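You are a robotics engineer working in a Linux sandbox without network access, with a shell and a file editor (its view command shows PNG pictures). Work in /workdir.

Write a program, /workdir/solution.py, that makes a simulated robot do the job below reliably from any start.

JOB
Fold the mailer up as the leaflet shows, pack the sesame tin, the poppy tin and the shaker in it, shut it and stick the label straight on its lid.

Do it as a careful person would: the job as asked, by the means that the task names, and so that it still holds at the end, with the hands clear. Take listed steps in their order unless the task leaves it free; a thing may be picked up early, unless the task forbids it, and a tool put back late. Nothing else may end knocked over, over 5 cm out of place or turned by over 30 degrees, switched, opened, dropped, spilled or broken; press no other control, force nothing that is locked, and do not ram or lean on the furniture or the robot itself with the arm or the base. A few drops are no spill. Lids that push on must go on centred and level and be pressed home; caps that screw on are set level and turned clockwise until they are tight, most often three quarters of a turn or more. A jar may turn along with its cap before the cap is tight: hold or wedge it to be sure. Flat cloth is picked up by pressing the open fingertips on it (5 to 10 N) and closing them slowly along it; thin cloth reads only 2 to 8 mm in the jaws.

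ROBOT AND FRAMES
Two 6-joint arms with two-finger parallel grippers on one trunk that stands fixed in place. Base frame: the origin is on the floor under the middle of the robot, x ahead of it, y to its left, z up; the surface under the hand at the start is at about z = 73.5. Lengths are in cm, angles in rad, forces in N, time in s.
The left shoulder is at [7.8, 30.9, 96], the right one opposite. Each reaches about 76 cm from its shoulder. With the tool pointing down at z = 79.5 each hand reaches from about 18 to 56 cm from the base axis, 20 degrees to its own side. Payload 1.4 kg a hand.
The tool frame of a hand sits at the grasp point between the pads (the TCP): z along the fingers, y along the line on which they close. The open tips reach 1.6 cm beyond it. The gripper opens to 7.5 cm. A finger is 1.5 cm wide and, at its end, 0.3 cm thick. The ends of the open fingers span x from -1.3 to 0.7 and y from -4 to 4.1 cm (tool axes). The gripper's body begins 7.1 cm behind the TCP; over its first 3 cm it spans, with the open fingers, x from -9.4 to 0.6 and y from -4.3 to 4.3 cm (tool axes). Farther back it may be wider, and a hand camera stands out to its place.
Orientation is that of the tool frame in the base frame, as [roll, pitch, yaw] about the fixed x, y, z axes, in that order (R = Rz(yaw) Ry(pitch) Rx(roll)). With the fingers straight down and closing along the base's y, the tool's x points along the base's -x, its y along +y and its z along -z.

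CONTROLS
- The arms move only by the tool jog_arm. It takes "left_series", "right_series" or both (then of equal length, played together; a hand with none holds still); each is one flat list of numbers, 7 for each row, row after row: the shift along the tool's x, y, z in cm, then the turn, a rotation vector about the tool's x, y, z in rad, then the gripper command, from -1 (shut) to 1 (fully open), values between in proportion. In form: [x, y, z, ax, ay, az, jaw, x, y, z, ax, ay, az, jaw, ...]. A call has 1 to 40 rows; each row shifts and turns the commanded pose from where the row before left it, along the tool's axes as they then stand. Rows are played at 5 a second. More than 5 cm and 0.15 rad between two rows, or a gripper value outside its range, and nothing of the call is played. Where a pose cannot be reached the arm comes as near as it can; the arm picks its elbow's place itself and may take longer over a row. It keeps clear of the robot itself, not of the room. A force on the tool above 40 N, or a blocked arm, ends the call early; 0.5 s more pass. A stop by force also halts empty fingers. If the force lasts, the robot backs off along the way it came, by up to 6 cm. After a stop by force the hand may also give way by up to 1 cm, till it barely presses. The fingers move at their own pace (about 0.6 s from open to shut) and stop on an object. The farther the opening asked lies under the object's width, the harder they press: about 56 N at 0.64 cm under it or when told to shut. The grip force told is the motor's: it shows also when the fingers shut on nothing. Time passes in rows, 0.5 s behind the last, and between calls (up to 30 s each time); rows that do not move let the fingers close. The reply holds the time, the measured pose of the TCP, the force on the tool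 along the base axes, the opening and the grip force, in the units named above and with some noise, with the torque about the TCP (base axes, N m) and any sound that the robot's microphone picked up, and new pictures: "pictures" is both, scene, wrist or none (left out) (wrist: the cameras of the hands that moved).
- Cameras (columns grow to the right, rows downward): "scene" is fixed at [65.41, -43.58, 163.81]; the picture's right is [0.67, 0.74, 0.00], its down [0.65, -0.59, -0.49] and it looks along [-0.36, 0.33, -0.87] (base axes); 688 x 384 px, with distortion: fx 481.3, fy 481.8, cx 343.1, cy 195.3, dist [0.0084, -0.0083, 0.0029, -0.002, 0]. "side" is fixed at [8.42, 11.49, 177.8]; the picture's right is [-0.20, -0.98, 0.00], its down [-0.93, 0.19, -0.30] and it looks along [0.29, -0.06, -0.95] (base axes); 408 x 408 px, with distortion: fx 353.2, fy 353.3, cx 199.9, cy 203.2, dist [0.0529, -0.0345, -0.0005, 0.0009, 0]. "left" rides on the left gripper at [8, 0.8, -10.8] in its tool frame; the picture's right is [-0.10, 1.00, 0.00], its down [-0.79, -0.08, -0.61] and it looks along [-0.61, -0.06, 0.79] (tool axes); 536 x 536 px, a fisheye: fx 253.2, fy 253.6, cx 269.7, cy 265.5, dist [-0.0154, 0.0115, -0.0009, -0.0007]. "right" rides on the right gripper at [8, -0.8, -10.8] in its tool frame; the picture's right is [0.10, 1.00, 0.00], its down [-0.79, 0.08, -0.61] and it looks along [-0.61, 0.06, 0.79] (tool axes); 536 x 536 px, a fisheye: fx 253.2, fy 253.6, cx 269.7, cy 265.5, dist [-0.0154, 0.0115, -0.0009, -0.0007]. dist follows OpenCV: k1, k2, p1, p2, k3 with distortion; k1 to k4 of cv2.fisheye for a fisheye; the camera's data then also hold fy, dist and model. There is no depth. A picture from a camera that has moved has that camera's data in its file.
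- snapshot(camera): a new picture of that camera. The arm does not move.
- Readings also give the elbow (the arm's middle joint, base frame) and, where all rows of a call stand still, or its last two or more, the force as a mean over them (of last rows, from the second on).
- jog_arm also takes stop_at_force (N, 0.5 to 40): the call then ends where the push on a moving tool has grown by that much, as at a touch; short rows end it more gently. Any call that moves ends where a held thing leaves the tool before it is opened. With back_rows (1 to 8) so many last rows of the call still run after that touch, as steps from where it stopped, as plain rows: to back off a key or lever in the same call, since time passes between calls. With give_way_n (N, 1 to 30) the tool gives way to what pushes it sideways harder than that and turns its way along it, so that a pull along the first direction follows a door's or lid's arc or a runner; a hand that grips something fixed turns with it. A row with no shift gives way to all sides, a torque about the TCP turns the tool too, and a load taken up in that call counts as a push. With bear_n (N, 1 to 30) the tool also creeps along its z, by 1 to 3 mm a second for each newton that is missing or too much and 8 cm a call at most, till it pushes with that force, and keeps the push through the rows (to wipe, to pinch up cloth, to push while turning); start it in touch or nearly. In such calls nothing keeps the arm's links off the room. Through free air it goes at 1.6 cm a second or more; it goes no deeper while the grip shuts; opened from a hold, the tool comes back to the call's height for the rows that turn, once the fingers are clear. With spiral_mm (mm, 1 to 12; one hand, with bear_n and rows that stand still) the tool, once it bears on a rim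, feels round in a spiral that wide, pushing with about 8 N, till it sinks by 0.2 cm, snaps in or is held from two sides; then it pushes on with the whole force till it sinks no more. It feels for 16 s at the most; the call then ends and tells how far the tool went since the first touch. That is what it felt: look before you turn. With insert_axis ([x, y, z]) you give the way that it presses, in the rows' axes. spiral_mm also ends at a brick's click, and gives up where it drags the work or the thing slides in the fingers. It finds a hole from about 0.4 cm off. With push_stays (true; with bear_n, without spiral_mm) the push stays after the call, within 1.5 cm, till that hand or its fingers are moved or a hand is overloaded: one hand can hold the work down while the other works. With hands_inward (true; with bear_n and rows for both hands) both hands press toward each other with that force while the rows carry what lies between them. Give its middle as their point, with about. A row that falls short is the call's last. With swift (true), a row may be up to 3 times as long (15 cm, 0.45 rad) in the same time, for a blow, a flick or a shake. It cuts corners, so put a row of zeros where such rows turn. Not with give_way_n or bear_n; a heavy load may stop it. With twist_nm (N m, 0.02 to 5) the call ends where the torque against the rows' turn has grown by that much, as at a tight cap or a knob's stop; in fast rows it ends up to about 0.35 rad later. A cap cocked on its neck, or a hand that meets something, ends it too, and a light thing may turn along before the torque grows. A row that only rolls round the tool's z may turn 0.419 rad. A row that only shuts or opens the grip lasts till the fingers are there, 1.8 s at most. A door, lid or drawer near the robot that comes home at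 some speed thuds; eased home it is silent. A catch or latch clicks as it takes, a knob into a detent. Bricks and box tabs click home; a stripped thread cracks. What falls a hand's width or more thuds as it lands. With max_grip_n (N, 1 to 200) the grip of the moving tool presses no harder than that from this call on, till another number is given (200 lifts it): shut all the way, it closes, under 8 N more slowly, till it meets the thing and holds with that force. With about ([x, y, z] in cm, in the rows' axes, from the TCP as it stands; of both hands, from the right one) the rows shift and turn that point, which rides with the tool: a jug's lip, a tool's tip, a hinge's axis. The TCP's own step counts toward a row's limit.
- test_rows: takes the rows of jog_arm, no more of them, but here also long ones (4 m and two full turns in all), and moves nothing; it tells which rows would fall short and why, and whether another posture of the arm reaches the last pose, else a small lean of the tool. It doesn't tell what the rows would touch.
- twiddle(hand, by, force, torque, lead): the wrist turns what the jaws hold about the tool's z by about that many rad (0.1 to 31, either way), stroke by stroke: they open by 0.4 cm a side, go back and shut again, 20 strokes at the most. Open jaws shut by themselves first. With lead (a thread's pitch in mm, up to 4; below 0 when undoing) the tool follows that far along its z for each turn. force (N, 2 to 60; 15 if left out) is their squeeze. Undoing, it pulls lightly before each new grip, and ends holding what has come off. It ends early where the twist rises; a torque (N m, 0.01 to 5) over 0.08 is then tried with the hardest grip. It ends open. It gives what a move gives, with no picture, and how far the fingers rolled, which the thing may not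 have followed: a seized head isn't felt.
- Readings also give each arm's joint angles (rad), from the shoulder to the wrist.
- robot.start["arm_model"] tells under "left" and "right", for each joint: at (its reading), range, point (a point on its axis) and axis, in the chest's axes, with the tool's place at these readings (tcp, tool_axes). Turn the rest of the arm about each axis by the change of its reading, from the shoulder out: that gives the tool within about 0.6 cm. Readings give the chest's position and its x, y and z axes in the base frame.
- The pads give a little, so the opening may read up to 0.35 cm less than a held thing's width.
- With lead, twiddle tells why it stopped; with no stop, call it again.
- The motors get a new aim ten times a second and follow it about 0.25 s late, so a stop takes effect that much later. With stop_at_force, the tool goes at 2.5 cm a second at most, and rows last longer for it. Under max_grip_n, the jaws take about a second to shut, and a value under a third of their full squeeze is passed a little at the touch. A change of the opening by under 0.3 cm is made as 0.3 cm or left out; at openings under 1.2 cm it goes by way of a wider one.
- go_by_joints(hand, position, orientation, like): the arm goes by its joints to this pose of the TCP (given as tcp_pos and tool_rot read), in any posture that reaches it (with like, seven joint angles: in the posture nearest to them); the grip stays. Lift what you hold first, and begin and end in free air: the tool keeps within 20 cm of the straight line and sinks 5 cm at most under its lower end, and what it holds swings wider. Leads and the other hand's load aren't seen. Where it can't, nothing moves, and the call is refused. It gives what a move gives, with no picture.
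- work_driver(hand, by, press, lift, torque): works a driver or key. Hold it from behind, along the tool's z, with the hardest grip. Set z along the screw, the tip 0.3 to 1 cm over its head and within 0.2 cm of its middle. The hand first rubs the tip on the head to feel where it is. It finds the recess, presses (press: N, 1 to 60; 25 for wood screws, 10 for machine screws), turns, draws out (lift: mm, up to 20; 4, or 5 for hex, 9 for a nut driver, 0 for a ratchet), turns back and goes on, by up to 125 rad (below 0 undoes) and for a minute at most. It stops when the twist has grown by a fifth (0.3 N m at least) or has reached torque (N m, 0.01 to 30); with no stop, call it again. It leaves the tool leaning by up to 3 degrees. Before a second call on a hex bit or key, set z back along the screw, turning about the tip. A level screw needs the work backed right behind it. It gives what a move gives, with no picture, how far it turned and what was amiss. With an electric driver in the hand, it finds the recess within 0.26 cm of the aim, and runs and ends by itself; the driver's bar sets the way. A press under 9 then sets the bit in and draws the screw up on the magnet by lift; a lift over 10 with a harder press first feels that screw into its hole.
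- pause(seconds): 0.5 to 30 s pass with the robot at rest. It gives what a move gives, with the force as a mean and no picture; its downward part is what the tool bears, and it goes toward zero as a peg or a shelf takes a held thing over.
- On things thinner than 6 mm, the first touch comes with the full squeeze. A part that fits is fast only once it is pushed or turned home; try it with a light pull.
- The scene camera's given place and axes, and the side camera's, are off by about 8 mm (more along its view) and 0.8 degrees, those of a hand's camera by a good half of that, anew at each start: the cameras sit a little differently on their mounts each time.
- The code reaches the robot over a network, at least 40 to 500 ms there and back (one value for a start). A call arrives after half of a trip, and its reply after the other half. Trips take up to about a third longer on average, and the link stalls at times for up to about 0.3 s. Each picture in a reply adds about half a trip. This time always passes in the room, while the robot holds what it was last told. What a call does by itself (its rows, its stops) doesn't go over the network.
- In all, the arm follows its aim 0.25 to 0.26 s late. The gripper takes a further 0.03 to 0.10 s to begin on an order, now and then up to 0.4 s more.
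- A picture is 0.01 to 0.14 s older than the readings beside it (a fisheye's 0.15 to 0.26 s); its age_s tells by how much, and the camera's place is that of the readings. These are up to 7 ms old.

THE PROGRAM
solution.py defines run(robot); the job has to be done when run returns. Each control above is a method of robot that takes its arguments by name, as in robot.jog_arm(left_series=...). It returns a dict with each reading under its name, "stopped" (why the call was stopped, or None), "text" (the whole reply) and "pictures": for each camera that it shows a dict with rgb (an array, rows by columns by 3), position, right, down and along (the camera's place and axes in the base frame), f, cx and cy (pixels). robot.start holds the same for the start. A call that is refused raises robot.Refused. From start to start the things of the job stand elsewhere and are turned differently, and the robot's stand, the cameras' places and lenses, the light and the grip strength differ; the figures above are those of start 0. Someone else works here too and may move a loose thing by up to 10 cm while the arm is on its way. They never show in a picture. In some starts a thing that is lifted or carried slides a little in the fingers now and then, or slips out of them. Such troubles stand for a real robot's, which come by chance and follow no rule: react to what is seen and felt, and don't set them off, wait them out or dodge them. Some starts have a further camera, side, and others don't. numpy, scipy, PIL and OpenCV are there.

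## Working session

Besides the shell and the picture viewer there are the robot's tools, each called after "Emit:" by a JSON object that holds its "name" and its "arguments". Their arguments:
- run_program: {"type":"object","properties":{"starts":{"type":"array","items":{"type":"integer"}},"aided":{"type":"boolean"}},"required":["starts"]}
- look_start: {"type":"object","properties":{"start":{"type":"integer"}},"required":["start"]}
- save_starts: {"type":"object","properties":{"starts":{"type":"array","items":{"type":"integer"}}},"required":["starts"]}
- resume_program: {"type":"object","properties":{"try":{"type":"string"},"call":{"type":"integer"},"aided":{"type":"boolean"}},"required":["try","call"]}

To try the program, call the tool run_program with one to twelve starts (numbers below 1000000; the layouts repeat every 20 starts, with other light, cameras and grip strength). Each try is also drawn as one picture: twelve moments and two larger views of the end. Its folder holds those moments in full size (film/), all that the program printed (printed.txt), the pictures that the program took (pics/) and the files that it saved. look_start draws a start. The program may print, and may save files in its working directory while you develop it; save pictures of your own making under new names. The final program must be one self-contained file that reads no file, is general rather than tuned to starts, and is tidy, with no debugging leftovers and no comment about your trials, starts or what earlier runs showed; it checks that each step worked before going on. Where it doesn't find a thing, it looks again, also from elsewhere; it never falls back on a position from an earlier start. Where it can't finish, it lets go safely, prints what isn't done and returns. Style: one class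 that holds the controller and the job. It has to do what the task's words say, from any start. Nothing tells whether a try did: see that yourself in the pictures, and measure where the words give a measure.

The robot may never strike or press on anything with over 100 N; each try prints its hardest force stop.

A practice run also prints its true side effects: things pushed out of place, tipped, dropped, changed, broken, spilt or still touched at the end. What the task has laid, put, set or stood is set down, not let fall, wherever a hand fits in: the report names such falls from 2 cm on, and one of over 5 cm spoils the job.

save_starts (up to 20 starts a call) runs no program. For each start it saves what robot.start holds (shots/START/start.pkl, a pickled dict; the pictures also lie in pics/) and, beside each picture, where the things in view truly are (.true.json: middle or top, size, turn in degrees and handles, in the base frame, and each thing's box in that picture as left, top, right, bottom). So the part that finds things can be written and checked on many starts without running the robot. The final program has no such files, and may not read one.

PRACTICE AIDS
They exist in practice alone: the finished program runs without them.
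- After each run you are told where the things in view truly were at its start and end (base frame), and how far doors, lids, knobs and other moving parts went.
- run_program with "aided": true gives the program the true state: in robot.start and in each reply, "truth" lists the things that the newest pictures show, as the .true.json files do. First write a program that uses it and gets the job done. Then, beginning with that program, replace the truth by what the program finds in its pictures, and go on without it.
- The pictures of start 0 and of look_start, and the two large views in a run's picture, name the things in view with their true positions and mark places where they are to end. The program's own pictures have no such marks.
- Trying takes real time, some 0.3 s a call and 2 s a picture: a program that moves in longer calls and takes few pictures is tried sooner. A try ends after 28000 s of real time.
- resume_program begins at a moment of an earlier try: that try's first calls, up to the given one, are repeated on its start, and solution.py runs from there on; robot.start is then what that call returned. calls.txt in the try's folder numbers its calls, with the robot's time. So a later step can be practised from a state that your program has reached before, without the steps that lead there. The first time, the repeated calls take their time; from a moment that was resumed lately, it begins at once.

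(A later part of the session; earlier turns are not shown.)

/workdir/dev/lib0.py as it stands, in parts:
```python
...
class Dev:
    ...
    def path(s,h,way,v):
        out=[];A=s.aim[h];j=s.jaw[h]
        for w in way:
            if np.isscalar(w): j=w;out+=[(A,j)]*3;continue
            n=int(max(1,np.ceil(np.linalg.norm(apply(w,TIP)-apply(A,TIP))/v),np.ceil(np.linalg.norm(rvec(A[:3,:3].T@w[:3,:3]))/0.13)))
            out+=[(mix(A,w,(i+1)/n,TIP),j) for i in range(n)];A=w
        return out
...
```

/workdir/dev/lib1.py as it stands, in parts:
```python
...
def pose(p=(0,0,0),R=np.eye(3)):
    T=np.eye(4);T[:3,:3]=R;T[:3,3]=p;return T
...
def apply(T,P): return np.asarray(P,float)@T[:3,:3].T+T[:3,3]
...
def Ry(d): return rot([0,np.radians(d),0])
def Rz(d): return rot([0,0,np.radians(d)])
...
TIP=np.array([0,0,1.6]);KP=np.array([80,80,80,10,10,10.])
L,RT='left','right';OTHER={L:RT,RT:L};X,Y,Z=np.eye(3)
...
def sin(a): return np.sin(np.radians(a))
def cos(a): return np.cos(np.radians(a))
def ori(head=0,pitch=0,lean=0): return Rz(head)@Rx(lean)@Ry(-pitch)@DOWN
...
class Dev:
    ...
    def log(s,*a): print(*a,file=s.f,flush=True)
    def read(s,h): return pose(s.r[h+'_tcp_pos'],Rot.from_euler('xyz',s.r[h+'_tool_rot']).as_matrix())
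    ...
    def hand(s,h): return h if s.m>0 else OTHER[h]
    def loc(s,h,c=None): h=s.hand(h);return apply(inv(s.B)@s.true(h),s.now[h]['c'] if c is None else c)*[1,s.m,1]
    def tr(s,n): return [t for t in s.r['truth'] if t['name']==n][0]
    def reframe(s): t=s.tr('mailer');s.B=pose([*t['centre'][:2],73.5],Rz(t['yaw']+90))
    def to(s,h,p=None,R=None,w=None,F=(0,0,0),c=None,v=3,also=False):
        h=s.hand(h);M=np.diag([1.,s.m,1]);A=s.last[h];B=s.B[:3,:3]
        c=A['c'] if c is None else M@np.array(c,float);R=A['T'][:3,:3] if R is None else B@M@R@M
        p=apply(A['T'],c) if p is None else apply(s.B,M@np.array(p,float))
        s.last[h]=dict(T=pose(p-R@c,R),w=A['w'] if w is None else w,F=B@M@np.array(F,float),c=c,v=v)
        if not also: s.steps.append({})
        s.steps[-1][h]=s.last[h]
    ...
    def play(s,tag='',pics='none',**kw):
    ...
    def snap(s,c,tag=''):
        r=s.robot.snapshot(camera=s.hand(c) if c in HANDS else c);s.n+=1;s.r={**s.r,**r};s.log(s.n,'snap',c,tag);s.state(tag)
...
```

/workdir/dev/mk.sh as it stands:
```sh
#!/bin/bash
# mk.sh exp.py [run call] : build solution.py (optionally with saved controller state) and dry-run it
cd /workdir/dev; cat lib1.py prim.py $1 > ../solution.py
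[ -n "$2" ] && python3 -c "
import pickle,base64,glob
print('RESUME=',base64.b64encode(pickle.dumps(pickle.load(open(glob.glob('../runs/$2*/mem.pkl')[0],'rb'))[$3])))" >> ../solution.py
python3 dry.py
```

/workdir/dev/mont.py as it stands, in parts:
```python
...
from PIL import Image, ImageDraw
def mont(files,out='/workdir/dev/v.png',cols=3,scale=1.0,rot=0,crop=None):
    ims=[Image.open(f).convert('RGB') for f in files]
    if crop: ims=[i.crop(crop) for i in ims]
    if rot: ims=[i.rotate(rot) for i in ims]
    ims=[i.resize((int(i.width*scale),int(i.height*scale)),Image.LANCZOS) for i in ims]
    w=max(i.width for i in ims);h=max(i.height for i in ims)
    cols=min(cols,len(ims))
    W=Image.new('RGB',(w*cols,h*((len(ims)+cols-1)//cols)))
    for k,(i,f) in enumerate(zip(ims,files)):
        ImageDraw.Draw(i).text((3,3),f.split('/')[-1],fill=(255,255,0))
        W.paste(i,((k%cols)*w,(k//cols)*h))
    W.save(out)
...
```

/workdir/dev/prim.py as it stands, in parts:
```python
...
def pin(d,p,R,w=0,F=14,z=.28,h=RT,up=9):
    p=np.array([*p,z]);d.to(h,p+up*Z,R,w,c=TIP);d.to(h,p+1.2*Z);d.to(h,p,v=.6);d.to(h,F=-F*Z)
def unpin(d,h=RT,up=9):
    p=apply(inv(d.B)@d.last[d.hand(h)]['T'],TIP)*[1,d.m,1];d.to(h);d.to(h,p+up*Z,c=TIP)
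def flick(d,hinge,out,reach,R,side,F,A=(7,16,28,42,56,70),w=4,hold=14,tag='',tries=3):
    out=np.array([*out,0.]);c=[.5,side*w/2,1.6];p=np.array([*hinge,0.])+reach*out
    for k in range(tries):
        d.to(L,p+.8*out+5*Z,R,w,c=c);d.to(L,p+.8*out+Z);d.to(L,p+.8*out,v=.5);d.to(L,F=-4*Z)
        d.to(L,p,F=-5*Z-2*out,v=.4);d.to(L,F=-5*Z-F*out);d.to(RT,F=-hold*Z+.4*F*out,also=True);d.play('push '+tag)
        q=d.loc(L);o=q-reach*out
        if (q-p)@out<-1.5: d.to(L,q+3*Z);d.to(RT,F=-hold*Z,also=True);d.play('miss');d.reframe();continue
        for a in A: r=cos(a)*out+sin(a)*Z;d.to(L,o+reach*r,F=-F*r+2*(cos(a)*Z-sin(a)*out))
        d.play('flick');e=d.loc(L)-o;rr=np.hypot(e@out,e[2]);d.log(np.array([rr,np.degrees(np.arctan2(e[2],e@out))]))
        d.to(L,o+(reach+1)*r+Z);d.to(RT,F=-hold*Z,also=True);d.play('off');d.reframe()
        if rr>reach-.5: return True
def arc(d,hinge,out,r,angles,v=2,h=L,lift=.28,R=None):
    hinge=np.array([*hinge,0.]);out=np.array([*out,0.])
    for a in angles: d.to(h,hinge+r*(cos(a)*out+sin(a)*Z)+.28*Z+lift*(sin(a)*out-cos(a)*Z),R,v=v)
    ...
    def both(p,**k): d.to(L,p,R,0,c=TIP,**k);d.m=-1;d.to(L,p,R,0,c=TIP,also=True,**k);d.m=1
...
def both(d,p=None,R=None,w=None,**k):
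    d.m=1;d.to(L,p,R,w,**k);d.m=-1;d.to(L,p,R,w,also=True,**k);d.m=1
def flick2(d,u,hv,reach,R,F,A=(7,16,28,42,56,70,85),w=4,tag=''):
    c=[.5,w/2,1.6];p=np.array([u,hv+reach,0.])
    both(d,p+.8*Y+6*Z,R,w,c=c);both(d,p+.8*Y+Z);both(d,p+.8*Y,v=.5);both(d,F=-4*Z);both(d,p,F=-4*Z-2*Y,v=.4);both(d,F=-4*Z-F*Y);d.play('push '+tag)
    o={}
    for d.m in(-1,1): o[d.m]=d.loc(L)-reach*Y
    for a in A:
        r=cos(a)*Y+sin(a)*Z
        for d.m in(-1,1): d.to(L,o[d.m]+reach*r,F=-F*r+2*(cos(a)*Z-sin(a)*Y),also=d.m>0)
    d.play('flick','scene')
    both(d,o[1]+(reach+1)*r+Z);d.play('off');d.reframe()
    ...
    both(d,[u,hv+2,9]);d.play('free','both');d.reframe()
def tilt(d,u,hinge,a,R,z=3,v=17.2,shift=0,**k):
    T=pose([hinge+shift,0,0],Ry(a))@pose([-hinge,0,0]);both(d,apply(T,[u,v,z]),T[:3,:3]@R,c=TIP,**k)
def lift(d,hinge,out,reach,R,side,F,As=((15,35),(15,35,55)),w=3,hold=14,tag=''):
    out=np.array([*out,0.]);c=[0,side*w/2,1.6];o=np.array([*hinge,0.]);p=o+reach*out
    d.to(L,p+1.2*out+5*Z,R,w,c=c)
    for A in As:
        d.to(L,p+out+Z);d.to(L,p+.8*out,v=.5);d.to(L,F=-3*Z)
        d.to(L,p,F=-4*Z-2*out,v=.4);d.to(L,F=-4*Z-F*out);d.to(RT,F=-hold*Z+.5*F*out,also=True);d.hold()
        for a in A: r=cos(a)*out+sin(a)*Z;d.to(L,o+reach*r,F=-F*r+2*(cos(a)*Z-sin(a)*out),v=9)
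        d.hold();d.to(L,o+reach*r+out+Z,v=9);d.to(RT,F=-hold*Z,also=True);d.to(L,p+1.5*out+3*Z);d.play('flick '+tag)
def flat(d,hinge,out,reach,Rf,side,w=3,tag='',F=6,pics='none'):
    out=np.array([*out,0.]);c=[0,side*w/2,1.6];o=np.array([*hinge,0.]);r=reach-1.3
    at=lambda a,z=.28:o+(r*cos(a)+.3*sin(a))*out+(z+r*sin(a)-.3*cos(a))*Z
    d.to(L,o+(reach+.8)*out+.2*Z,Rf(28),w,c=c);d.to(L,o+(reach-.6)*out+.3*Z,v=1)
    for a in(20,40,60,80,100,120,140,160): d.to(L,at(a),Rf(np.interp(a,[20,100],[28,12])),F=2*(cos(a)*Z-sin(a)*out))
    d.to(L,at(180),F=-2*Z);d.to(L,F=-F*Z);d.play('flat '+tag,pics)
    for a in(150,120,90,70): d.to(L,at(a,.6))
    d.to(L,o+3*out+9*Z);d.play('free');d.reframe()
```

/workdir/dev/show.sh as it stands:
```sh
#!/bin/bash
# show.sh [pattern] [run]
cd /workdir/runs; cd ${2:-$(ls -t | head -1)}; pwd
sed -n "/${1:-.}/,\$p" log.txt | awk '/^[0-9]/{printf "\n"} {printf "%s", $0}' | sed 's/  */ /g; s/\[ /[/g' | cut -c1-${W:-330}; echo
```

```bash
cd /workdir/dev && cat > e6.py <<'E'
def slow(d,name,hinge,out,reach,R,side,F,w=4,hold=16,A=(5,10,16,24,34,46),step=2.5):
    out=np.array([*out,0.]);c=[0,side*w/2,1.6];o=np.array([*hinge,0.]);p=o+reach*out;d.reframe()
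    d.to(L,p+out+7*Z,R,w,c=c);d.to(L,p+out+1.5*Z);d.to(L,p+.8*out,v=.5);d.to(L,F=-3*Z);d.to(L,p,F=-3*Z-2*out,v=.4);d.to(L,F=-5*Z-F*out);d.to(RT,F=-hold*Z+.3*F*out,also=True);d.play('push')
    q=d.loc(L);s=f'{name[7:]} at {(q-p)@out:.2f} {q[2]:.2f}';a0=0;d.to(L,F=-2*Z-F*out);d.to(L,F=-F*out)
    for a1 in A:
        for a in np.linspace(a0,a1,4)[1:]: r=cos(a)*out+sin(a)*Z;d.to(L,o+reach*r,F=-F*r+1*(cos(a)*Z-sin(a)*out))
        a0=a1;d.play('up');e=d.loc(L)-q
        try: s+=f' |{a1}: {np.degrees(np.arctan2(e[2],e@out+reach)):.0f} {np.hypot(e[2],e@out+reach)-reach:.1f} {np.cross(out,Z)@e:.1f} ={d.tr(name)["now"]:.0f}'
        except IndexError: s+=' ?'
        if np.hypot(e[2],e@out+reach)<reach-1.2: break
    print(s,file=open('res.txt','a'),flush=True);d.to(L,o+(reach+1)*r+Z);d.to(RT,F=-hold*Z,also=True);d.to(L,p+9*Z);d.play('off')
def job(d):
    both(d,[15,16,10],ori(0,18,-10));d.play('look','wrist')
    for d.m in(-1,1):
        pin(d,(18.5,-7.5),ori(0,20,15),F=16);d.play('pin')
        slow(d,'mailer %s lid wing'%d.hand(L),(18.7,9.73),(0,1),4.97,ori(0,15,-8),1,10)
        d.to(L,[15,16,10],ori(0,18,-10));unpin(d);d.to(RT,[15,-16,10])
    d.m=1;both(d,[1,21,9],ori(0,5,-8));d.play('look','wrist')
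    for d.m in(-1,1):
        pin(d,(0,-3),ori(0,10,15),F=16);d.play('pin')
        slow(d,'mailer %s inner wall'%d.hand(L),(0,17.2),(0,1),5.8,ori(0,0,-8),1,10)
        unpin(d);d.to(RT,[0,-20,10])
    for u,n,lean in((8,'back',8),(-8,'front',40)):
      d.m=1;both(d,[u,15,9],ori(0,5,-8));d.play('look','wrist')
      for d.m in(-1,1):
        pin(d,(u,-7),ori(0,5,15),F=16);d.play('pin')
        slow(d,'mailer %s %s ear'%(d.hand(L),n),(u,10.48),(0,1),5.3,ori(0,0,-lean),1,9)
        unpin(d);d.to(RT,[u,-16,10])
    d.m=1;d.to(L,[-11,4,9],ori(-90,0,8));pin(d,(13,0),ori(30,10),F=18);d.play('pin','wrist')
    slow(d,'mailer front wall',(-5.65,3),(-1,0),5.75,ori(-90,0,8),-1,11,hold=18)
E
./mk.sh e6.py 019 8 2>&1 | tail -8
```

```text
68 push lcam-plate:0.3
75 off lcam-plate:0.3
76 pin lcam-plate:0.9 rcam-plate:0.0
77 push rcam-plate:0.0
84 off rcam-plate:0.0
86 pin rcam-plate:0.3
93 up wrist-wrist:1.3
calls 86 time 176
```

Emit:
{"name": "resume_program", "arguments": {"try": "019_start16", "call": 8, "aided": true}}

```text
start 16: the program ran to its end; ended at 167 s after 71 calls; force stops 0; side effects: gift box front is still touched; picture: runs/024_start16/film.png
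truly, at the start (base frame, cm): mailer middle [28.3, -1.7, 73.6], turned -89.0 degrees; sesame tin middle [66.3, 25.2, 74.7], turned -146.0 degrees; mailer inside top [28.7, -1.7, 73.8], turned -89.0 degrees; poppy tin middle [54.9, 18.0, 74.7], turned -46.0 degrees; shaker middle [45.6, 27.9, 75.2], turned 151.0 degrees; label middle [48.3, -29.9, 81.0], turned -102.0 degrees; mailer left inner wall middle [27.8, 18.5, 73.6], turned to 0.0 degrees (shut 90.0, open 0.0); mailer left wall top middle [27.9, 15.3, 73.6], turned to 0.0 degrees (shut 90.0, open 0.0); mailer left back ear middle [36.4, 11.5, 73.6], turned to 0.0 degrees (shut 90.0, open 0.0); mailer left outer wall middle [28.0, 12.1, 73.6], turned to 0.0 degrees (shut 90.0, open 0.0); mailer left lid wing middle [45.0, 10.5, 73.6], turned to 0.0 degrees (shut 90.0, open 0.0); mailer right outer wall middle [28.6, -15.4, 73.6], turned to 0.0 degrees (shut 90.0, open 0.0); mailer right front ear middle [20.2, -14.9, 73.6], turned to -0.0 degrees (shut 90.0, open 0.0); mailer front wall middle [19.8, -1.9, 73.6], turned to -0.0 degrees (shut 90.0, open 0.0); mailer right wall top middle [28.7, -18.7, 73.6], turned to 0.0 degrees (shut 90.0, open 0.0); mailer left front ear middle [19.6, 11.1, 73.6], turned to -0.0 degrees (shut 90.0, open 0.0)
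truly, at the end (base frame, cm): mailer middle [37.8, 4.0, 73.7], turned -91.0 degrees; sesame tin middle [66.3, 25.2, 74.7], turned -146.0 degrees; mailer inside top [38.2, 4.0, 73.8], turned -91.0 degrees; poppy tin middle [54.1, 37.3, 74.7], turned -22.0 degrees; shaker middle [47.3, 41.2, 75.2], turned 170.0 degrees; label middle [48.3, -29.9, 81.0], turned -102.0 degrees; mailer right front ear middle [29.2, -8.8, 74.2], turned to 13.3 degrees (shut 90.0, open 0.0); mailer front wall middle [29.2, 4.2, 73.6], turned to -0.0 degrees (shut 90.0, open 0.0); mailer right outer wall middle [37.6, -9.7, 73.7], turned to 0.1 degrees (shut 90.0, open 0.0); mailer left front ear middle [29.5, 17.1, 73.7], turned to 0.0 degrees (shut 90.0, open 0.0); mailer right wall top middle [37.5, -13.0, 73.7], turned to -0.7 degrees (shut 90.0, open 0.0); mailer left wall top middle [38.0, 21.0, 73.7], turned to -0.7 degrees (shut 90.0, open 0.0); mailer left outer wall middle [38.0, 17.8, 73.7], turned to 0.2 degrees (shut 90.0, open 0.0); mailer left inner wall middle [38.1, 24.2, 74.0], turned to 7.7 degrees (shut 90.0, open 0.0); mailer right inner wall middle [37.5, -16.1, 73.7], turned to 2.0 degrees (shut 90.0, open 0.0); mailer right back ear middle [46.0, -9.0, 74.2], turned to 13.7 degrees (shut 90.0, open 0.0)
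truly, parts that move: mailer left inner wall turns from 90 (shut) to 0 (open) degrees: 0 at the start, 0 to 26.5 on the way, 7.7 at the end; mailer left wall top turns from 90 (shut) to 0 (open) degrees: 0 at the start, -0.8 to 14.8 on the way, -0.7 at the end; mailer left back ear turns from 90 (shut) to 0 (open) degrees: 0 at the start, 0 to 40.4 on the way, 15.3 at the end; mailer left outer wall turns from 90 (shut) to 0 (open) degrees: 0 at the start, 0 to 3.1 on the way, 0.2 at the end; mailer left lid wing turns from 90 (shut) to 0 (open) degrees: 0 at the start, 0 to 26.5 on the way, 7.1 at the end; mailer right outer wall turns from 90 (shut) to 0 (open) degrees: 0 at the start, 0 to 2.7 on the way, 0.1 at the end; mailer right front ear turns from 90 (shut) to 0 (open) degrees: -0 at the start, -0.1 to 37.4 on the way, 13.3 at the end; mailer front wall turns from 90 (shut) to 0 (open) degrees: -0 at the start, -0 to 0.2 on the way, -0 at the end
```

```bash
cd /workdir/runs && cat $(ls -t | head -1)/res.txt; grep -E 'SHORT|stopped' $(ls -t | head -1)/log.txt
```

```text
right lid wing at -0.43 0.19 |5: 2 -0.0 0.1 =-0 |10: 5 -0.0 0.1 =3 |16: 8 0.0 0.1 =6 |24: 13 0.1 0.1 =12 |34: 15 0.0 0.1 =14 |46: 16 -0.0 0.1 =14
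left lid wing at 0.30 0.00 |5: 2 0.0 0.0 =1 |10: 3 -0.0 0.0 =2 |16: 9 0.0 0.0 =8 |24: 12 0.0 0.0 =12 |34: 18 0.0 0.1 =16 |46: 27 0.0 0.0 =26
right inner wall at -0.29 0.02 |5: 5 0.0 0.1 =-0 |10: 8 0.0 0.1 =1 |16: 13 0.1 0.1 =3 |24: 19 0.1 0.1 =9 |34: 28 0.1 0.1 =14 |46: 34 0.1 0.1 =18
left inner wall at 0.18 -0.12 |5: 4 0.0 0.0 =-0 |10: 9 0.1 0.1 =1 |16: 14 0.1 0.1 =6 |24: 22 0.1 0.1 =11 |34: 30 0.1 0.1 =15 |46: 41 0.1 0.0 =26
right back ear at -0.42 0.08 |5: 2 0.1 0.1 =1 |10: 8 0.0 0.1 =7 |16: 12 0.1 0.1 =11 |24: 17 0.1 0.1 =16 |34: 23 0.1 0.1 =23 |46: 38 0.1 0.0 =38
left back ear at 0.27 -0.16 |5: 3 0.0 0.1 =3 |10: 9 -0.0 0.2 =9 |16: 13 -0.0 0.2 =13 |24: 18 -0.0 0.1 =17 |34: 31 0.0 0.2 =30 |46: 40 0.0 0.1 =40
right front ear at -0.42 0.22 |5: 6 0.0 0.1 =6 |10: 11 0.0 0.1 =11 |16: 17 -0.0 0.1 =16 |24: 23 0.0 0.1 =22 |34: 31 -0.0 0.0 =30 |46: 38 -0.1 -0.0 =37
left front ear at 2.40 8.39 |5: 14 -1.2 -0.1 =0
76 pin t 163 right hand SHORT: row 22 (row 22: the arm would meet the robot's body; short by 1.3 cm and
77 push t 165 right hand SHORT: row 1 (row 1: the arm would meet the robot's body; short by 0.5 cm and 0
79 off t 167 right hand SHORT: row 1 (row 1: the arm would meet the robot's body; short by 2.1 cm and 0
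```

```bash
cd /workdir/dev
python3 - <<'E'
s=open('prim.py').read()
a=s.index('def flick(');b=s.index('def arc(');s=s[:a]+s[b:]
a=s.index('def flick2(');b=s.index('def tilt(');s=s[:a]+s[b:]
a=s.index('def lift(');b=s.index('def flat(');s=s[:a]+'''def lift(d,hinge,out,reach,R,side,F=10,w=4,hold=16,top=46,T=1.5):
    out=np.array([*out,0.]);c=[0,side*w/2,1.6];o=np.array([*hinge,0.]);p=o+reach*out
    d.to(L,p+out+7*Z,R,w,c=c)
    for k in range(3):
        d.to(L,p+out+1.5*Z);d.to(L,p+.8*out,v=.5);d.to(L,F=-3*Z);d.to(L,p,F=-3*Z-2*out,v=.4);d.to(L,F=-5*Z-F*out);d.to(RT,F=-hold*Z+.3*F*out,also=True);d.play('push')
        q=d.loc(L);d.to(L,F=-2*Z-F*out);d.to(L,F=-F*out)
        for t in np.linspace(0,1,19)[1:]:
            a=top*(.6*t+.4*t*t);r=cos(a)*out+sin(a)*Z;d.to(L,o+reach*r,F=-F*(1-.3*t)*r+(.7+T*t)*(cos(a)*Z-sin(a)*out))
        d.play('up');e=d.loc(L)-q+reach*out;ang=np.degrees(np.arctan2(e[2],e@out));rr=np.hypot(e[2],e@out);d.log('ang',round(ang),round(rr-reach,1))
        d.to(L,o+(reach+.7)*r);d.to(RT,F=-hold*Z,also=True);d.to(L,p+1.5*out+3*Z)
        if rr>reach-.7 and ang>25: return True
'''+s[b:]
open('prim.py','w').write(s)
E
cat > e7.py <<'E'
def sides(d):
    both(d,[1,21,9],ori(0,5,-8));d.play('look','wrist')
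    for d.m in(-1,1):
        pin(d,(0,-3),ori(0,10,15),F=16);d.play('pin');d.reframe()
        lift(d,(0,17.2),(0,1),5.8,ori(0,0,-8),1)
        flat(d,(0,17.1),(0,1),5.7,lambda b:ori(0,3,-b),1,tag='side')
        unpin(d);d.to(RT,[0,-20,10])
def beta(d):
    R=ori(0,42);both(d,[1,17.2,9],R,6,c=TIP);both(d,[1,17.2,2.5]);d.hold();both(d,w=0);d.hold(2);d.play('pinch','scene')
    for a in(15,30,45,60,68): tilt(d,1,5.65,a,R,z=2.5,shift=-a/7,F=-2*Z)
    d.play('tilt','scene')
    for a in(45,30,15,0): tilt(d,1,5.65,a,R,z=2.5,shift=-a/7)
    d.play('back','scene');both(d,w=3);R=ori(0,-15);both(d,[-1,17.2,2],R);both(d,w=0);d.hold(2)
    for a in(15,30,45,60): tilt(d,-1,-5.65,-a,R,z=2,shift=a/7,F=-2*Z)
    d.play('tilt','scene')
    for a in(45,30,15,0): tilt(d,-1,-5.65,-a,R,z=2,shift=a/7)
    d.hold();both(d,w=4);d.to(L,[-1,17.2,9],ori(0,0));d.play('back','both');d.reframe()
def hold(d):
    d.to(RT,[-2,-17.2,1.3],ori(0,0,12),4,c=TIP);d.to(RT,w=0);d.hold(2);d.to(RT,F=-12*Z)
def back(d):
    hold(d);R=ori(0,-3,-64);d.to(L,[12,20,9],R,0,c=TIP);d.to(L,[12.5,17,1.8]);d.to(L,[12.5,8,1.8]);d.play('under','scene')
    for A in(((7,35),(7,50),(7,65)),((7,80),(6.8,95)),((6.4,110),(6,125)),((5.4,140),(4.9,155)),((4.7,175),)):
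        for r,a in A:
            T=np.interp(a,[30,90,175],[0,4,9]);n=np.array([-sin(a),0,cos(a)]);e=np.array([cos(a),0,sin(a)])
            d.to(L,np.array([5.65,8,.2])+r*e-.5*n,ori(0,-3,np.interp(a,[95,150],[-64,-30])),F=T*n-.4*T*sin(a)*e);d.to(RT,F=-12*Z+.5*T*sin(a)*X,also=True)
        d.play('fold')
    d.snap('scene')
    for r,a in((4.8,155),(5.2,135),(6,115),(6.5,95),(7,70)): d.to(L,[5.65+r*cos(a)+.5*sin(a),8,.5+r*sin(a)],ori(0,-3,np.interp(a,[95,150],[-64,-30])))
    d.to(RT,F=-12*Z,also=True);d.to(L,[9,19,10]);d.play('free','scene')
def job(d):
    sides(d);beta(d);back(d)
E
./mk.sh e7.py 019 8 2>&1 | tail -12
```

```text
25 under t 70  LIMIT left [-0.2  1.6  0.2  1.9  0.5 -0.5]
32 free t 79  LIMIT left [-0.2  1.2  0.9  1.5  0.5 -0.5]
calls 24 time 79
```

```bash
cd /workdir/dev && sed -i 's/R=ori(0,-3,-64)/R=ori(0,10,-64)/; s/ori(0,-3,np.interp/ori(0,np.interp(a,[40,120],[10,-3]),np.interp/g; s/d.to(L,\[9,19,10\])/d.to(L,[9,19,10],ori(0,10,-60))/' e7.py && ./mk.sh e7.py 019 8 2>&1 | tail -12
```

```text
calls 24 time 79
```

Emit:
{"name": "resume_program", "arguments": {"try": "019_start16", "call": 8, "aided": true}}

```text
start 16: the program ran to its end; ended at 111 s after 24 calls; force stops 1, the hardest at 40 N; side effects: gift box right inner is still touched; picture: runs/025_start16/film.png
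truly, at the start (base frame, cm): mailer middle [28.3, -1.7, 73.6], turned -89.0 degrees; sesame tin middle [66.3, 25.2, 74.7], turned -146.0 degrees; mailer inside top [28.7, -1.7, 73.8], turned -89.0 degrees; poppy tin middle [54.9, 18.0, 74.7], turned -46.0 degrees; shaker middle [45.6, 27.9, 75.2], turned 151.0 degrees; label middle [48.3, -29.9, 81.0], turned -102.0 degrees; mailer left inner wall middle [27.8, 18.5, 73.6], turned to 0.0 degrees (shut 90.0, open 0.0); mailer left wall top middle [27.9, 15.3, 73.6], turned to 0.0 degrees (shut 90.0, open 0.0); mailer left back ear middle [36.4, 11.5, 73.6], turned to 0.0 degrees (shut 90.0, open 0.0); mailer left outer wall middle [28.0, 12.1, 73.6], turned to 0.0 degrees (shut 90.0, open 0.0); mailer left lid wing middle [45.0, 10.5, 73.6], turned to 0.0 degrees (shut 90.0, open 0.0); mailer right outer wall middle [28.6, -15.4, 73.6], turned to 0.0 degrees (shut 90.0, open 0.0); mailer right front ear middle [20.2, -14.9, 73.6], turned to -0.0 degrees (shut 90.0, open 0.0); mailer front wall middle [19.8, -1.9, 73.6], turned to -0.0 degrees (shut 90.0, open 0.0); mailer right wall top middle [28.7, -18.7, 73.6], turned to 0.0 degrees (shut 90.0, open 0.0); mailer left front ear middle [19.6, 11.1, 73.6], turned to -0.0 degrees (shut 90.0, open 0.0)
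truly, at the end (base frame, cm): mailer middle [34.8, 1.8, 73.9], turned -85.0 degrees; sesame tin middle [66.3, 25.2, 74.7], turned -146.0 degrees; mailer inside top [35.2, 1.9, 74.1], turned -85.0 degrees; poppy tin middle [54.1, 37.3, 74.7], turned -22.0 degrees; shaker middle [47.3, 41.2, 75.2], turned 170.0 degrees; label middle [48.3, -29.9, 81.0], turned -102.0 degrees; mailer right inner wall middle [36.2, -15.6, 77.0], turned to 15.7 degrees (shut 90.0, open 0.0); mailer right wall top middle [36.2, -14.9, 74.0], turned to 65.5 degrees (shut 90.0, open 0.0); mailer right outer wall middle [35.9, -11.9, 73.7], turned to -1.3 degrees (shut 90.0, open 0.0); mailer right front ear middle [27.7, -11.8, 74.8], turned to 1.4 degrees (shut 90.0, open 0.0); mailer left lid wing middle [49.3, 14.3, 80.0], turned to 42.9 degrees (shut 90.0, open 0.0); mailer right back ear middle [44.0, -10.5, 75.0], turned to 1.4 degrees (shut 90.0, open 0.0); mailer left back ear middle [41.3, 14.9, 76.5], turned to 36.4 degrees (shut 90.0, open 0.0); mailer left inner wall middle [33.4, 19.5, 76.5], turned to 78.7 degrees (shut 90.0, open 0.0); mailer left wall top middle [33.4, 18.8, 73.7], turned to 7.0 degrees (shut 90.0, open 0.0); mailer left outer wall middle [33.7, 15.5, 73.8], turned to -4.3 degrees (shut 90.0, open 0.0)
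truly, parts that move: mailer left inner wall turns from 90 (shut) to 0 (open) degrees: 0 at the start, -0.2 to 154.2 on the way, 78.7 at the end; mailer left wall top turns from 90 (shut) to 0 (open) degrees: 0 at the start, 0 to 25.7 on the way, 7 at the end; mailer left back ear turns from 90 (shut) to 0 (open) degrees: 0 at the start, 0 to 75.6 on the way, 36.4 at the end; mailer left outer wall turns from 90 (shut) to 0 (open) degrees: 0 at the start, -21.4 to 1.1 on the way, -4.3 at the end; mailer left lid wing turns from 90 (shut) to 0 (open) degrees: 0 at the start, 0 to 82 on the way, 42.9 at the end; mailer right outer wall turns from 90 (shut) to 0 (open) degrees: 0 at the start, -20.5 to 2.6 on the way, -1.3 at the end; mailer right front ear turns from 90 (shut) to 0 (open) degrees: -0 at the start, -0 to 1.4 on the way, 1.4 at the end; mailer front wall turns from 90 (shut) to 0 (open) degrees: -0 at the start, -0 to 0.2 on the way, 0.2 at the end
```

```bash
cd /workdir/dev && ./show.sh
```

```text
/workdir/runs/025_start16

9 look t 32 l [0.7 21. 9. ] e [-0.3 -0. -0. ] F [0 0 0] w 0.0 r [0.7 -21. 8.8] e [-0.3 -0. -0.2] F [-3 -1 0] w 0.0 
10 pin t 36 l [-0.4 3.1 0.2] e [-0.4 0.1 -0.1] F [1 -1 18] w 0.0 M=[37.7,4.0,73.6]-1/0
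11 push t 39 l [-0.5 3. 0.2] e [-0.5 0. -0.1] F [-3 6 19] w 0.0 r [-0.2 -22.8 0. ] e [-0.2 0.2 0. ] F [-3 -11 8] w 4.0 
12 up t 44 r [-0.2 -21.5 3.9] e [-0.2 -0.2 -0.3] F [0 -6 2] w 4.0 RIW=21 RWT=19ang 41 0.1
13 flat side t 48 l [-0.5 3. 0.2] e [-0.5 0. -0.1] F [1 1 16] w 0.0 r [-0.1 -12.9 0.6] e [-0.1 -0.2 0.1] F [0 0 7] w 3.0 RIW=28 RWT=152
14 free t 50 r [-0.1 -20.3 9. ] e [-0.1 -0.2 -0. ] F [5 4 -2] w 3.0 RIW=11 RWT=78
15 pin t 56 l [-0.4 20.1 10. ] e [-0.4 0.1 -0. ] F [0 -1 0] w 0.0 r [-0.5 -3.2 0.4] e [-0.5 -0.2 0.1] F [-2 -1 21] w 0.0 
16 push t 59 l [-0.2 23.1 -0.1] e [-0.2 0.1 -0.1] F [4 11 6] w 4.0 r [-0.6 -3.1 0.4] e [-0.6 -0.1 0.1] F [-2 -3 18] w 0.0 
17 up t 64 l [-0.2 21.4 4.2] e [-0.2 0.2 -0. ] F [7 6 0] w 4.0 LIW=29 LWT=16ang 46 0.1
18 flat side t 68 l [-0.1 13.3 0.4] e [-0.1 0.6 -0.1] F [-4 2 7] w 3.0 r [-0.5 -3.2 0.4] e [-0.5 -0.2 0.1] F [0 0 19] w 0.0 LIW=154 LWT=26
19 free t 70 l [-0.1 20.1 9.1] e [-0.1 0. 0.1] F [-1 -1 -3] w 3.0 LIW=80 LOW=1 LWT=9
20 pinch t 77 l [0.6 17. 2.4] e [-0.4 -0.2 -0.1] F [0 0 1] w 0.2 r [0.7 -17.1 2.3] e [-0.3 0.1 -0.2] F [0 1 1] w 0.2 LIW=78 M=[37.7,3.5,73.7]0/0 RIW=13 ROW=1 RWT=74
21 tilt t 80 l [-2.2 17. 5.3] e [1.3 -0.2 0.1] F [2 -2 4] w 0.2 r [-2. -17. 5.8] e [1.5 0.2 0.6] F [-1 0 5] w 0.2 LIW=92 LOW=-10 LWT=7 M=[34.6,3.6,79.2]-1/64 ROW=-10 RWT=85
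22 back t 84 l [0.6 17. 2.4] e [-0.4 -0.2 -0.1] F [0 0 2] w 0.2 r [0.5 -17. 2.3] e [-0.5 0.2 -0.2] F [-1 2 2] w 0.2 LIW=80 LOW=1 M=[37.7,3.6,73.7]-1/0 RIW=12 ROW=1 RWT=76
23 tilt t 90 l [2.5 16.5 5. ] e [-1. -0.7 0. ] F [-2 0 13] w 0.2 r [2.4 -16.9 4.7] e [-1.1 0.3 -0.3] F [1 2 2] w 0.2 LIW=105 LOW=-21 LWT=2 M=[40.3,3.3,79.6]-1/58 RIW=16 ROW=-20 RWT=93
24 back t 95 l [-1.3 17.3 8.8] e [-0.3 0.1 -0.2] F [8 -2 0] w 4.0 r [-1.1 -17.3 1.9] e [-0.1 -0.1 -0.1] F [-1 1 1] w 4.0 LIW=80 LOW=-4 LWT=7 M=[37.7,3.4,74.0]-1/0 RIW=12 ROW=-4 RWT=79
25 under t 101 l [12.4 8.6 1.4] e [-0.1 0.6 -0.4] F [7 4 -4] w 0.0 r [-2.4 -17.6 1.1] e [-0.4 -0.4 -0.2] F [2 3 10] w 0.2 BW=22 LLW=2 LOW=-6 M=[37.8,2.7,74.7]-1/3 RIW=15 ROW=-3 RWT=68
26 fold t 102 l [9.2 8.4 6.3] e [0.1 0.4 -0. ] F [11 3 -4] w 0.0 r [-2.5 -17.6 1.1] e [-0.5 -0.4 -0.2] F [0 0 9] w 0.2 BW=38 LBE=6 LLW=1 M=[36.5,2.7,76.7]3/9 RIW=18 RWT=71
27 fold t 104 l [5.3 8.9 6. ] e [-0.2 0.9 -1. ] F [8 5 -2] w 0.0 r [-2.7 -17.6 1.2] e [-0.7 -0.4 -0.1] F [-3 -2 11] w 0.2 BW=57 LBE=10 LIW=79 M=[35.2,2.9,75.8]6/6 RWT=68
28 fold t 105 l [2.8 10.6 3.4] e [0.2 2.6 -2. ] F [4 4 0] w 0.0 r [-3.1 -18.2 1.1] e [-1.1 -1. -0.2] F [-2 -2 12] w 0.2 LBE=41 LLW=24 M=[34.9,2.3,75.3]6/7 RFE=1 ROW=2 RWT=64
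29 fold t 106 l [2.4 10.4 0.6] e [1. 2.4 -2.2] F [5 4 2] w 0.0 r [-3.2 -18.3 1.1] e [-1.2 -1.1 -0.2] F [-2 -1 11] w 0.2 LBE=76 LLW=82 M=[35.0,2.4,74.1]6/3 RBE=1 RIW=17 RWT=61
30 fold t 107 stopped in row 1 (left hand): the force on the tool passed its limit at 40 N (the readings l [3. 10.9 -0.1] e [2. 2.9 -1.2] F [0 1 0] w 0.0 r [-3.5 -18.2 1.4] e [-1.5 -1. 0.1] F [0 0 0] w 0.2 LBE=71 LLW=73 LOW=-5 M=[34.8,2.2,74.2]5/3 RIW=10 ROW=3 RWT=68
31 snap scene 
32 free t 111 l [8.6 18.6 9.6] e [-0.4 -0.4 -0.4] F [-3 -2 -2] w 0.0 r [-3.5 -18.7 1.1] e [-0.3 -0.5 -0.3] F [-3 -2 14] w 0.2 LBE=36 LLW=43 LOW=-4 M=[34.8,1.8,73.9]5/1 RIW=16 ROW=-1 RWT=66
```

```bash
cd /workdir/dev && cat > pv.py <<'E'
"""pv.py [run] [cam] [idx...] : montage of the program's pictures (cropped for scene)"""
import sys,glob,os,cv2,numpy as np
run=sys.argv[1] if len(sys.argv)>1 and sys.argv[1]!='-' else None
d=glob.glob(f'/workdir/runs/{run}*')[0] if run else max(glob.glob('/workdir/runs/*'),key=os.path.getmtime)
cam=sys.argv[2] if len(sys.argv)>2 else 'scene'
fs=sorted(glob.glob(d+'/film/*.png') if cam=='film' else glob.glob(d+f'/pics/*{cam}.png'))
if len(sys.argv)>3: fs=[fs[int(i)] for i in sys.argv[3:]]
ims=[]
for f in fs:
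    im=cv2.imread(f)
    if cam=='scene' and not os.environ.get('FULL'): im=im[20:300,200:560]
    k=(500 if len(fs)>4 else 700)/im.shape[1];im=cv2.resize(im,None,fx=k,fy=k,interpolation=cv2.INTER_CUBIC);cv2.putText(im,os.path.basename(f)[:3],(5,20),0,.6,(0,255,255),2);ims.append(im)
n=3 if len(fs)>4 else min(2,len(fs));ims+=[ims[0]*0]*(-len(ims)%n)
cv2.imwrite('/workdir/dev/v.png',np.vstack([np.hstack(ims[i:i+n]) for i in range(0,len(ims),n)]));print(len(fs))
E
python3 pv.py
```

```text
8
```

View /workdir/dev/v.png

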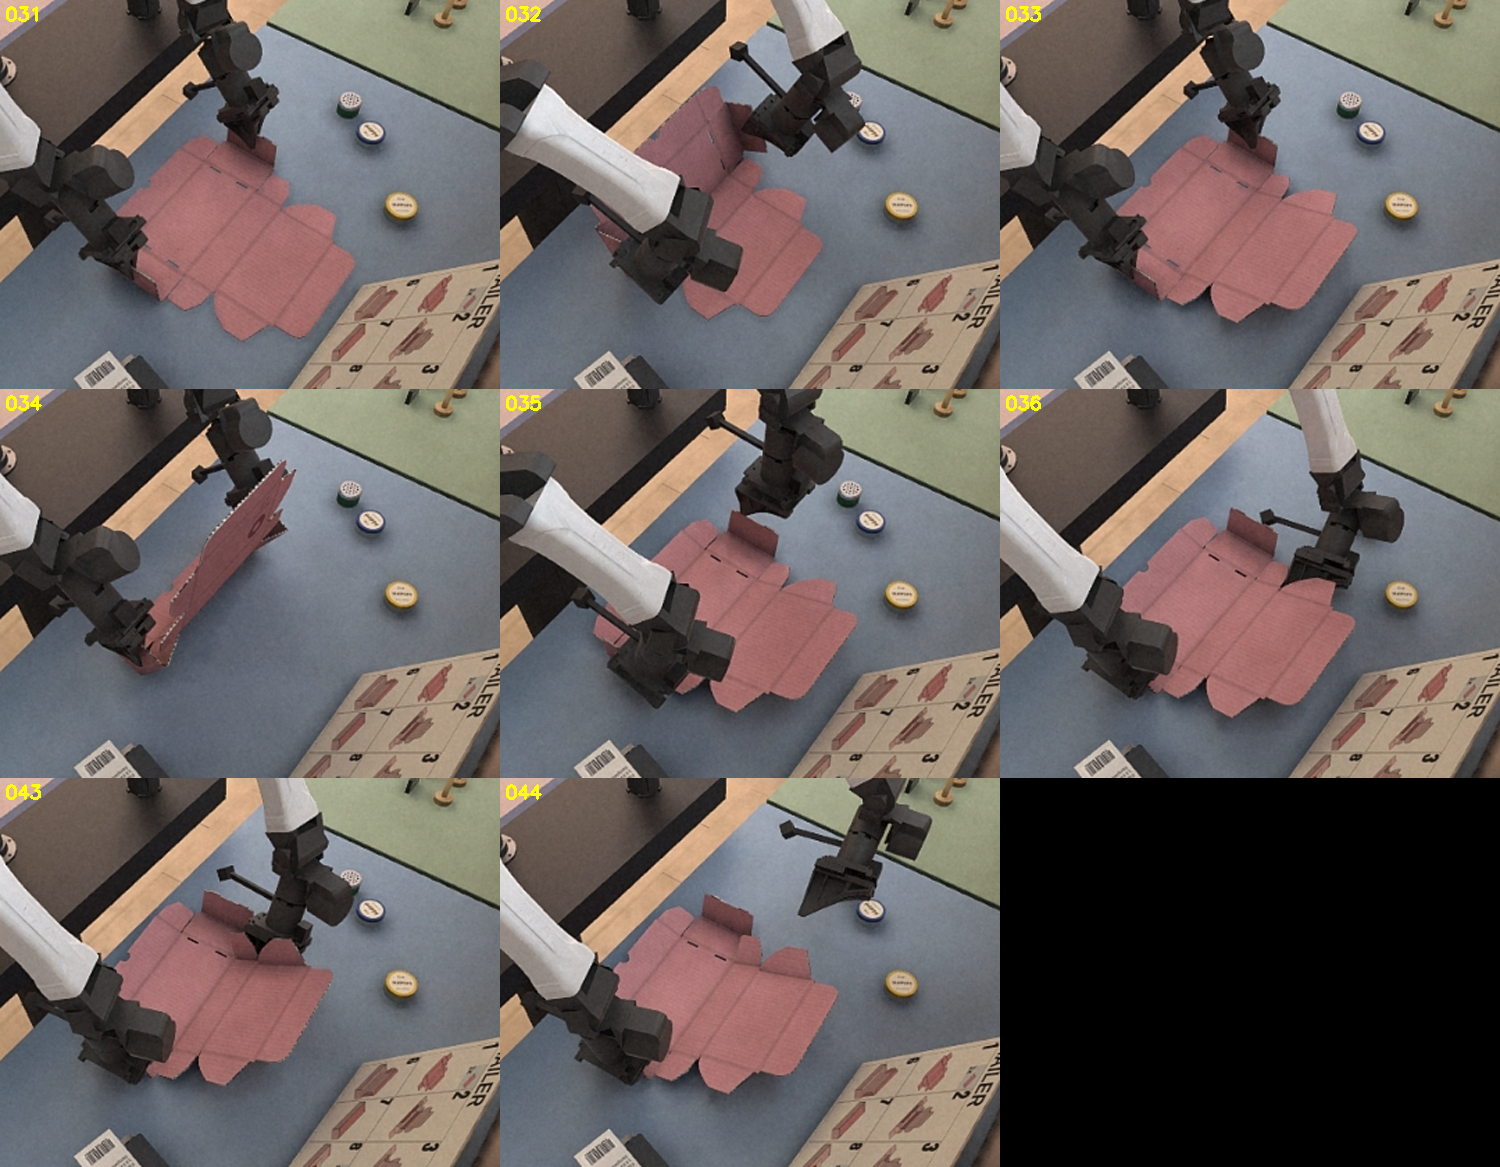

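```bash
cd /workdir/dev && python3 -c "
import pickle,numpy as np
np.set_printoptions(precision=2,suppress=True)
for n,tag,r,c in pickle.load(open('../runs/025_start16/keep.pkl','rb')):
    if n>=20: print(n,tag,np.degrees(r['right_tool_rot']),r['right_ft_torque'],r['right_width'],r['right_grasp_force'],[(t['name'][7:],t['now']) for t in r['truth'] if t['name'] in('mailer back wall','mailer front wall','mailer lid')])
"
```

```text
20 pinch [178.59  41.71 178.71] [0.05, -0.06, -0.02] 0.19 60.1 []
21 tilt [179.39 -22.92 178.42] [-0.1, -0.35, -0.02] 0.19 59.6 []
22 back [178.42  41.31 178.19] [0.03, 0.12, -0.1] 0.19 59.9 []
23 tilt [179.05  43.2  179.62] [-0.01, 0.15, 0.06] 0.19 60.5 []
24 back [179.62 -15.93 179.22] [0.03, -0.01, 0.0] 4.0 0.1 []
25 under [168.39  -0.63 178.99] [-0.04, -0.17, -0.13] 0.19 59.9 [('back wall', 22.5), ('lid', 0.4)]
26 fold [ 167.76    0.11 -178.3 ] [0.01, 0.19, 0.56] 0.22 59.8 [('back wall', 37.5), ('lid', 0.4)]
27 fold [ 167.76    0.4  -175.67] [0.2, 0.07, 0.93] 0.24 60.1 [('back wall', 56.8)]
28 fold [ 168.91   -0.52 -175.73] [0.24, -0.38, 0.58] 0.22 60.3 []
29 fold [ 168.91   -0.63 -175.78] [0.05, 0.03, 0.74] 0.22 59.8 []
30 fold [ 168.51   -1.2  -174.58] [0.15, -0.36, 0.06] 0.19 59.8 []
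31  [ 168.51   -1.2  -174.58] [0.15, -0.36, 0.06] 0.19 59.8 []
32 free [ 169.77   -0.8  -175.33] [0.23, -0.68, -0.01] 0.19 60.0 []
```

```bash
cd /workdir/dev && cat > e7.py <<'E'
def sides(d):
    both(d,[1,21,9],ori(0,5,-8));d.play('look','wrist')
    for d.m in(-1,1):
        pin(d,(0,-3),ori(0,10,15),F=16);d.play('pin');d.reframe()
        lift(d,(0,17.2),(0,1),5.8,ori(0,0,-8),1)
        flat(d,(0,17.1),(0,1),5.7,lambda b:ori(0,3,-b),1,tag='side')
        unpin(d);d.to(RT,[0,-20,10])
def beta(d):
    R=ori(0,48);both(d,[2.5,17.2,9],R,6,c=TIP);both(d,[2.5,17.2,2]);d.hold();both(d,w=0);d.hold(2);d.play('pinch')
    for a in(15,30,45,60,78): tilt(d,2.5,5.65,a,R,z=2-a/90,shift=-a/7,F=-3*Z+3*Y)
    d.play('tilt','scene')
    for a in(45,30,15,0): tilt(d,2.5,5.65,a,R,z=2,shift=-a/7)
    d.play('back');both(d,w=3);R=ori(0,-22);both(d,[-2.5,17.2,2],R);both(d,w=0);d.hold(2)
    for a in(15,30,45,60,78): tilt(d,-2.5,-5.65,-a,R,z=2-a/90,shift=a/7,F=-3*Z+3*Y)
    d.play('tilt','scene')
    for a in(45,30,15,0): tilt(d,-2.5,-5.65,-a,R,z=2,shift=a/7)
    d.hold();d.to(RT,w=4);d.to(RT,[-2,-17.2,10],ori(0,10));d.play('back','both');d.reframe()
def frontT(a): return pose([-5.65,0,.14],Ry(a-90))
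def holdfront(d,a=50,v=2.5,g=40):
    R=frontT(a)[:3,:3]@ori(90,g);e=lambda b,r:apply(frontT(b),[0,v,r]);up=frontT(a)[:3,2]
    p=e(30,5.75)-3*up;d.to(RT,p+9*up-X,R,6,c=[0,3,1.6]);d.to(RT,p-X);d.to(RT,p,v=1);d.to(RT,e(a,2.75),v=1);d.to(RT,e(a,2.5),w=0,c=TIP);d.hold(2);d.play('holdfront','both')
def back(d):
    holdfront(d);d.to(L,w=4);d.to(L,[-2,17.2,10],ori(0,10));d.play('letgo');d.reframe();v=5.5
    O=lambda a:ori(0,np.interp(a,[30,90],[7,-4]),np.interp(a,[95,150],[-64,-30]))
    d.to(L,[11,20,10],O(30),0,c=TIP);d.to(L,[11.5,17,1.8]);d.to(L,[11.5,8,1.8]);d.to(L,[11,v,2]);d.to(RT,F=-6*Z,also=True);d.play('under','scene')
    def at(r,a,k=1,P=.3):
        T=k*np.interp(a,[35,75,175],[0,.35,.7])/r*100;n=np.array([-sin(a),0,cos(a)]);e=np.array([cos(a),0,sin(a)]);F=T*n-P*T*e
        d.to(L,np.array([5.65,v,.2])+r*e-.5*n,O(a),F=F,v=1.5);return F
    for A in(((5.8,40),(5.8,55)),((5.8,70),(5.6,85)),((5.4,100),(5.3,115)),((5.2,128),(5.1,140))):
        for r,a in A: F=at(r,a);d.to(RT,F=-6*Z-.6*F*X,also=True)
        d.play('fold')
    d.snap('scene');at(5.1,140,P=.6);d.to(RT,also=True);d.to(RT,w=2.5);d.play('open');T=frontT(45);d.to(RT,apply(T,[0,-4,9]));d.to(RT,[-10,-20,14],ori(40,30));d.play('out','scene')
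    at(5,155,P=.4);at(5,172,P=.1);d.play('press','scene')
    for r,a,k in((5,155,.7),(5,135,.4),(5.3,115,0),(6,95,0),(7,70,0)): at(r,a,k,.6)
    d.to(L,[9,19,10],O(30));d.play('free','both')
def job(d):
    beta(d);back(d)
E
./mk.sh e7.py 025 19 2>&1 | tail -12
```

```text
25 holdfront rfinger-plate:0.0 rbody-plate:0.0
27 under rbody-plate:0.0 rwrist-plate:0.0
28 fold rbody-plate:0.0 rwrist-plate:0.0
29 fold rbody-plate:0.8 rwrist-plate:0.5
30 fold rwrist-plate:0.9
31 fold rbody-plate:0.9 rwrist-plate:0.6
33 open rbody-plate:1.0
34 out rfinger-plate:0.9 rbody-plate:0.0 rcam-plate:1.3
calls 17 time 50
```

```bash
cd /workdir/dev && python3 - <<'E'
s=open('e7.py').read()
s=s.replace("    for a in(45,30,15,0): tilt(d,-2.5,-5.65,-a,R,z=2,shift=a/7)","    d.B=pose([41.5,4,73.5],Rz(15))\n    for a in(45,30,15,0): tilt(d,-2.5,-5.65,-a,R,z=2+a/60,shift=a/14)")
s=s.replace("R=ori(0,-22)","R=ori(0,-16)")
open('e7.py','w').write(s)
E
./mk.sh e7.py 025 19 2>&1 | tail -12
```

```text
23 tilt lcam-table:0.1 rcam-table:0.1
calls 17 time 50
```

```bash
cd /workdir/dev && sed -i 's/R=ori(0,-16);both(d,\[-2.5,17.2,2\]/R=ori(0,-16);both(d,[-1,17.2,2]/; s/tilt(d,-2.5,/tilt(d,-1,/' e7.py && ./mk.sh e7.py 025 19 2>&1 | tail -12
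```

```text
24 back t 23  LIMIT right [0.4 1.5 0.2 1.7 1.5 0.1]
calls 17 time 50
```

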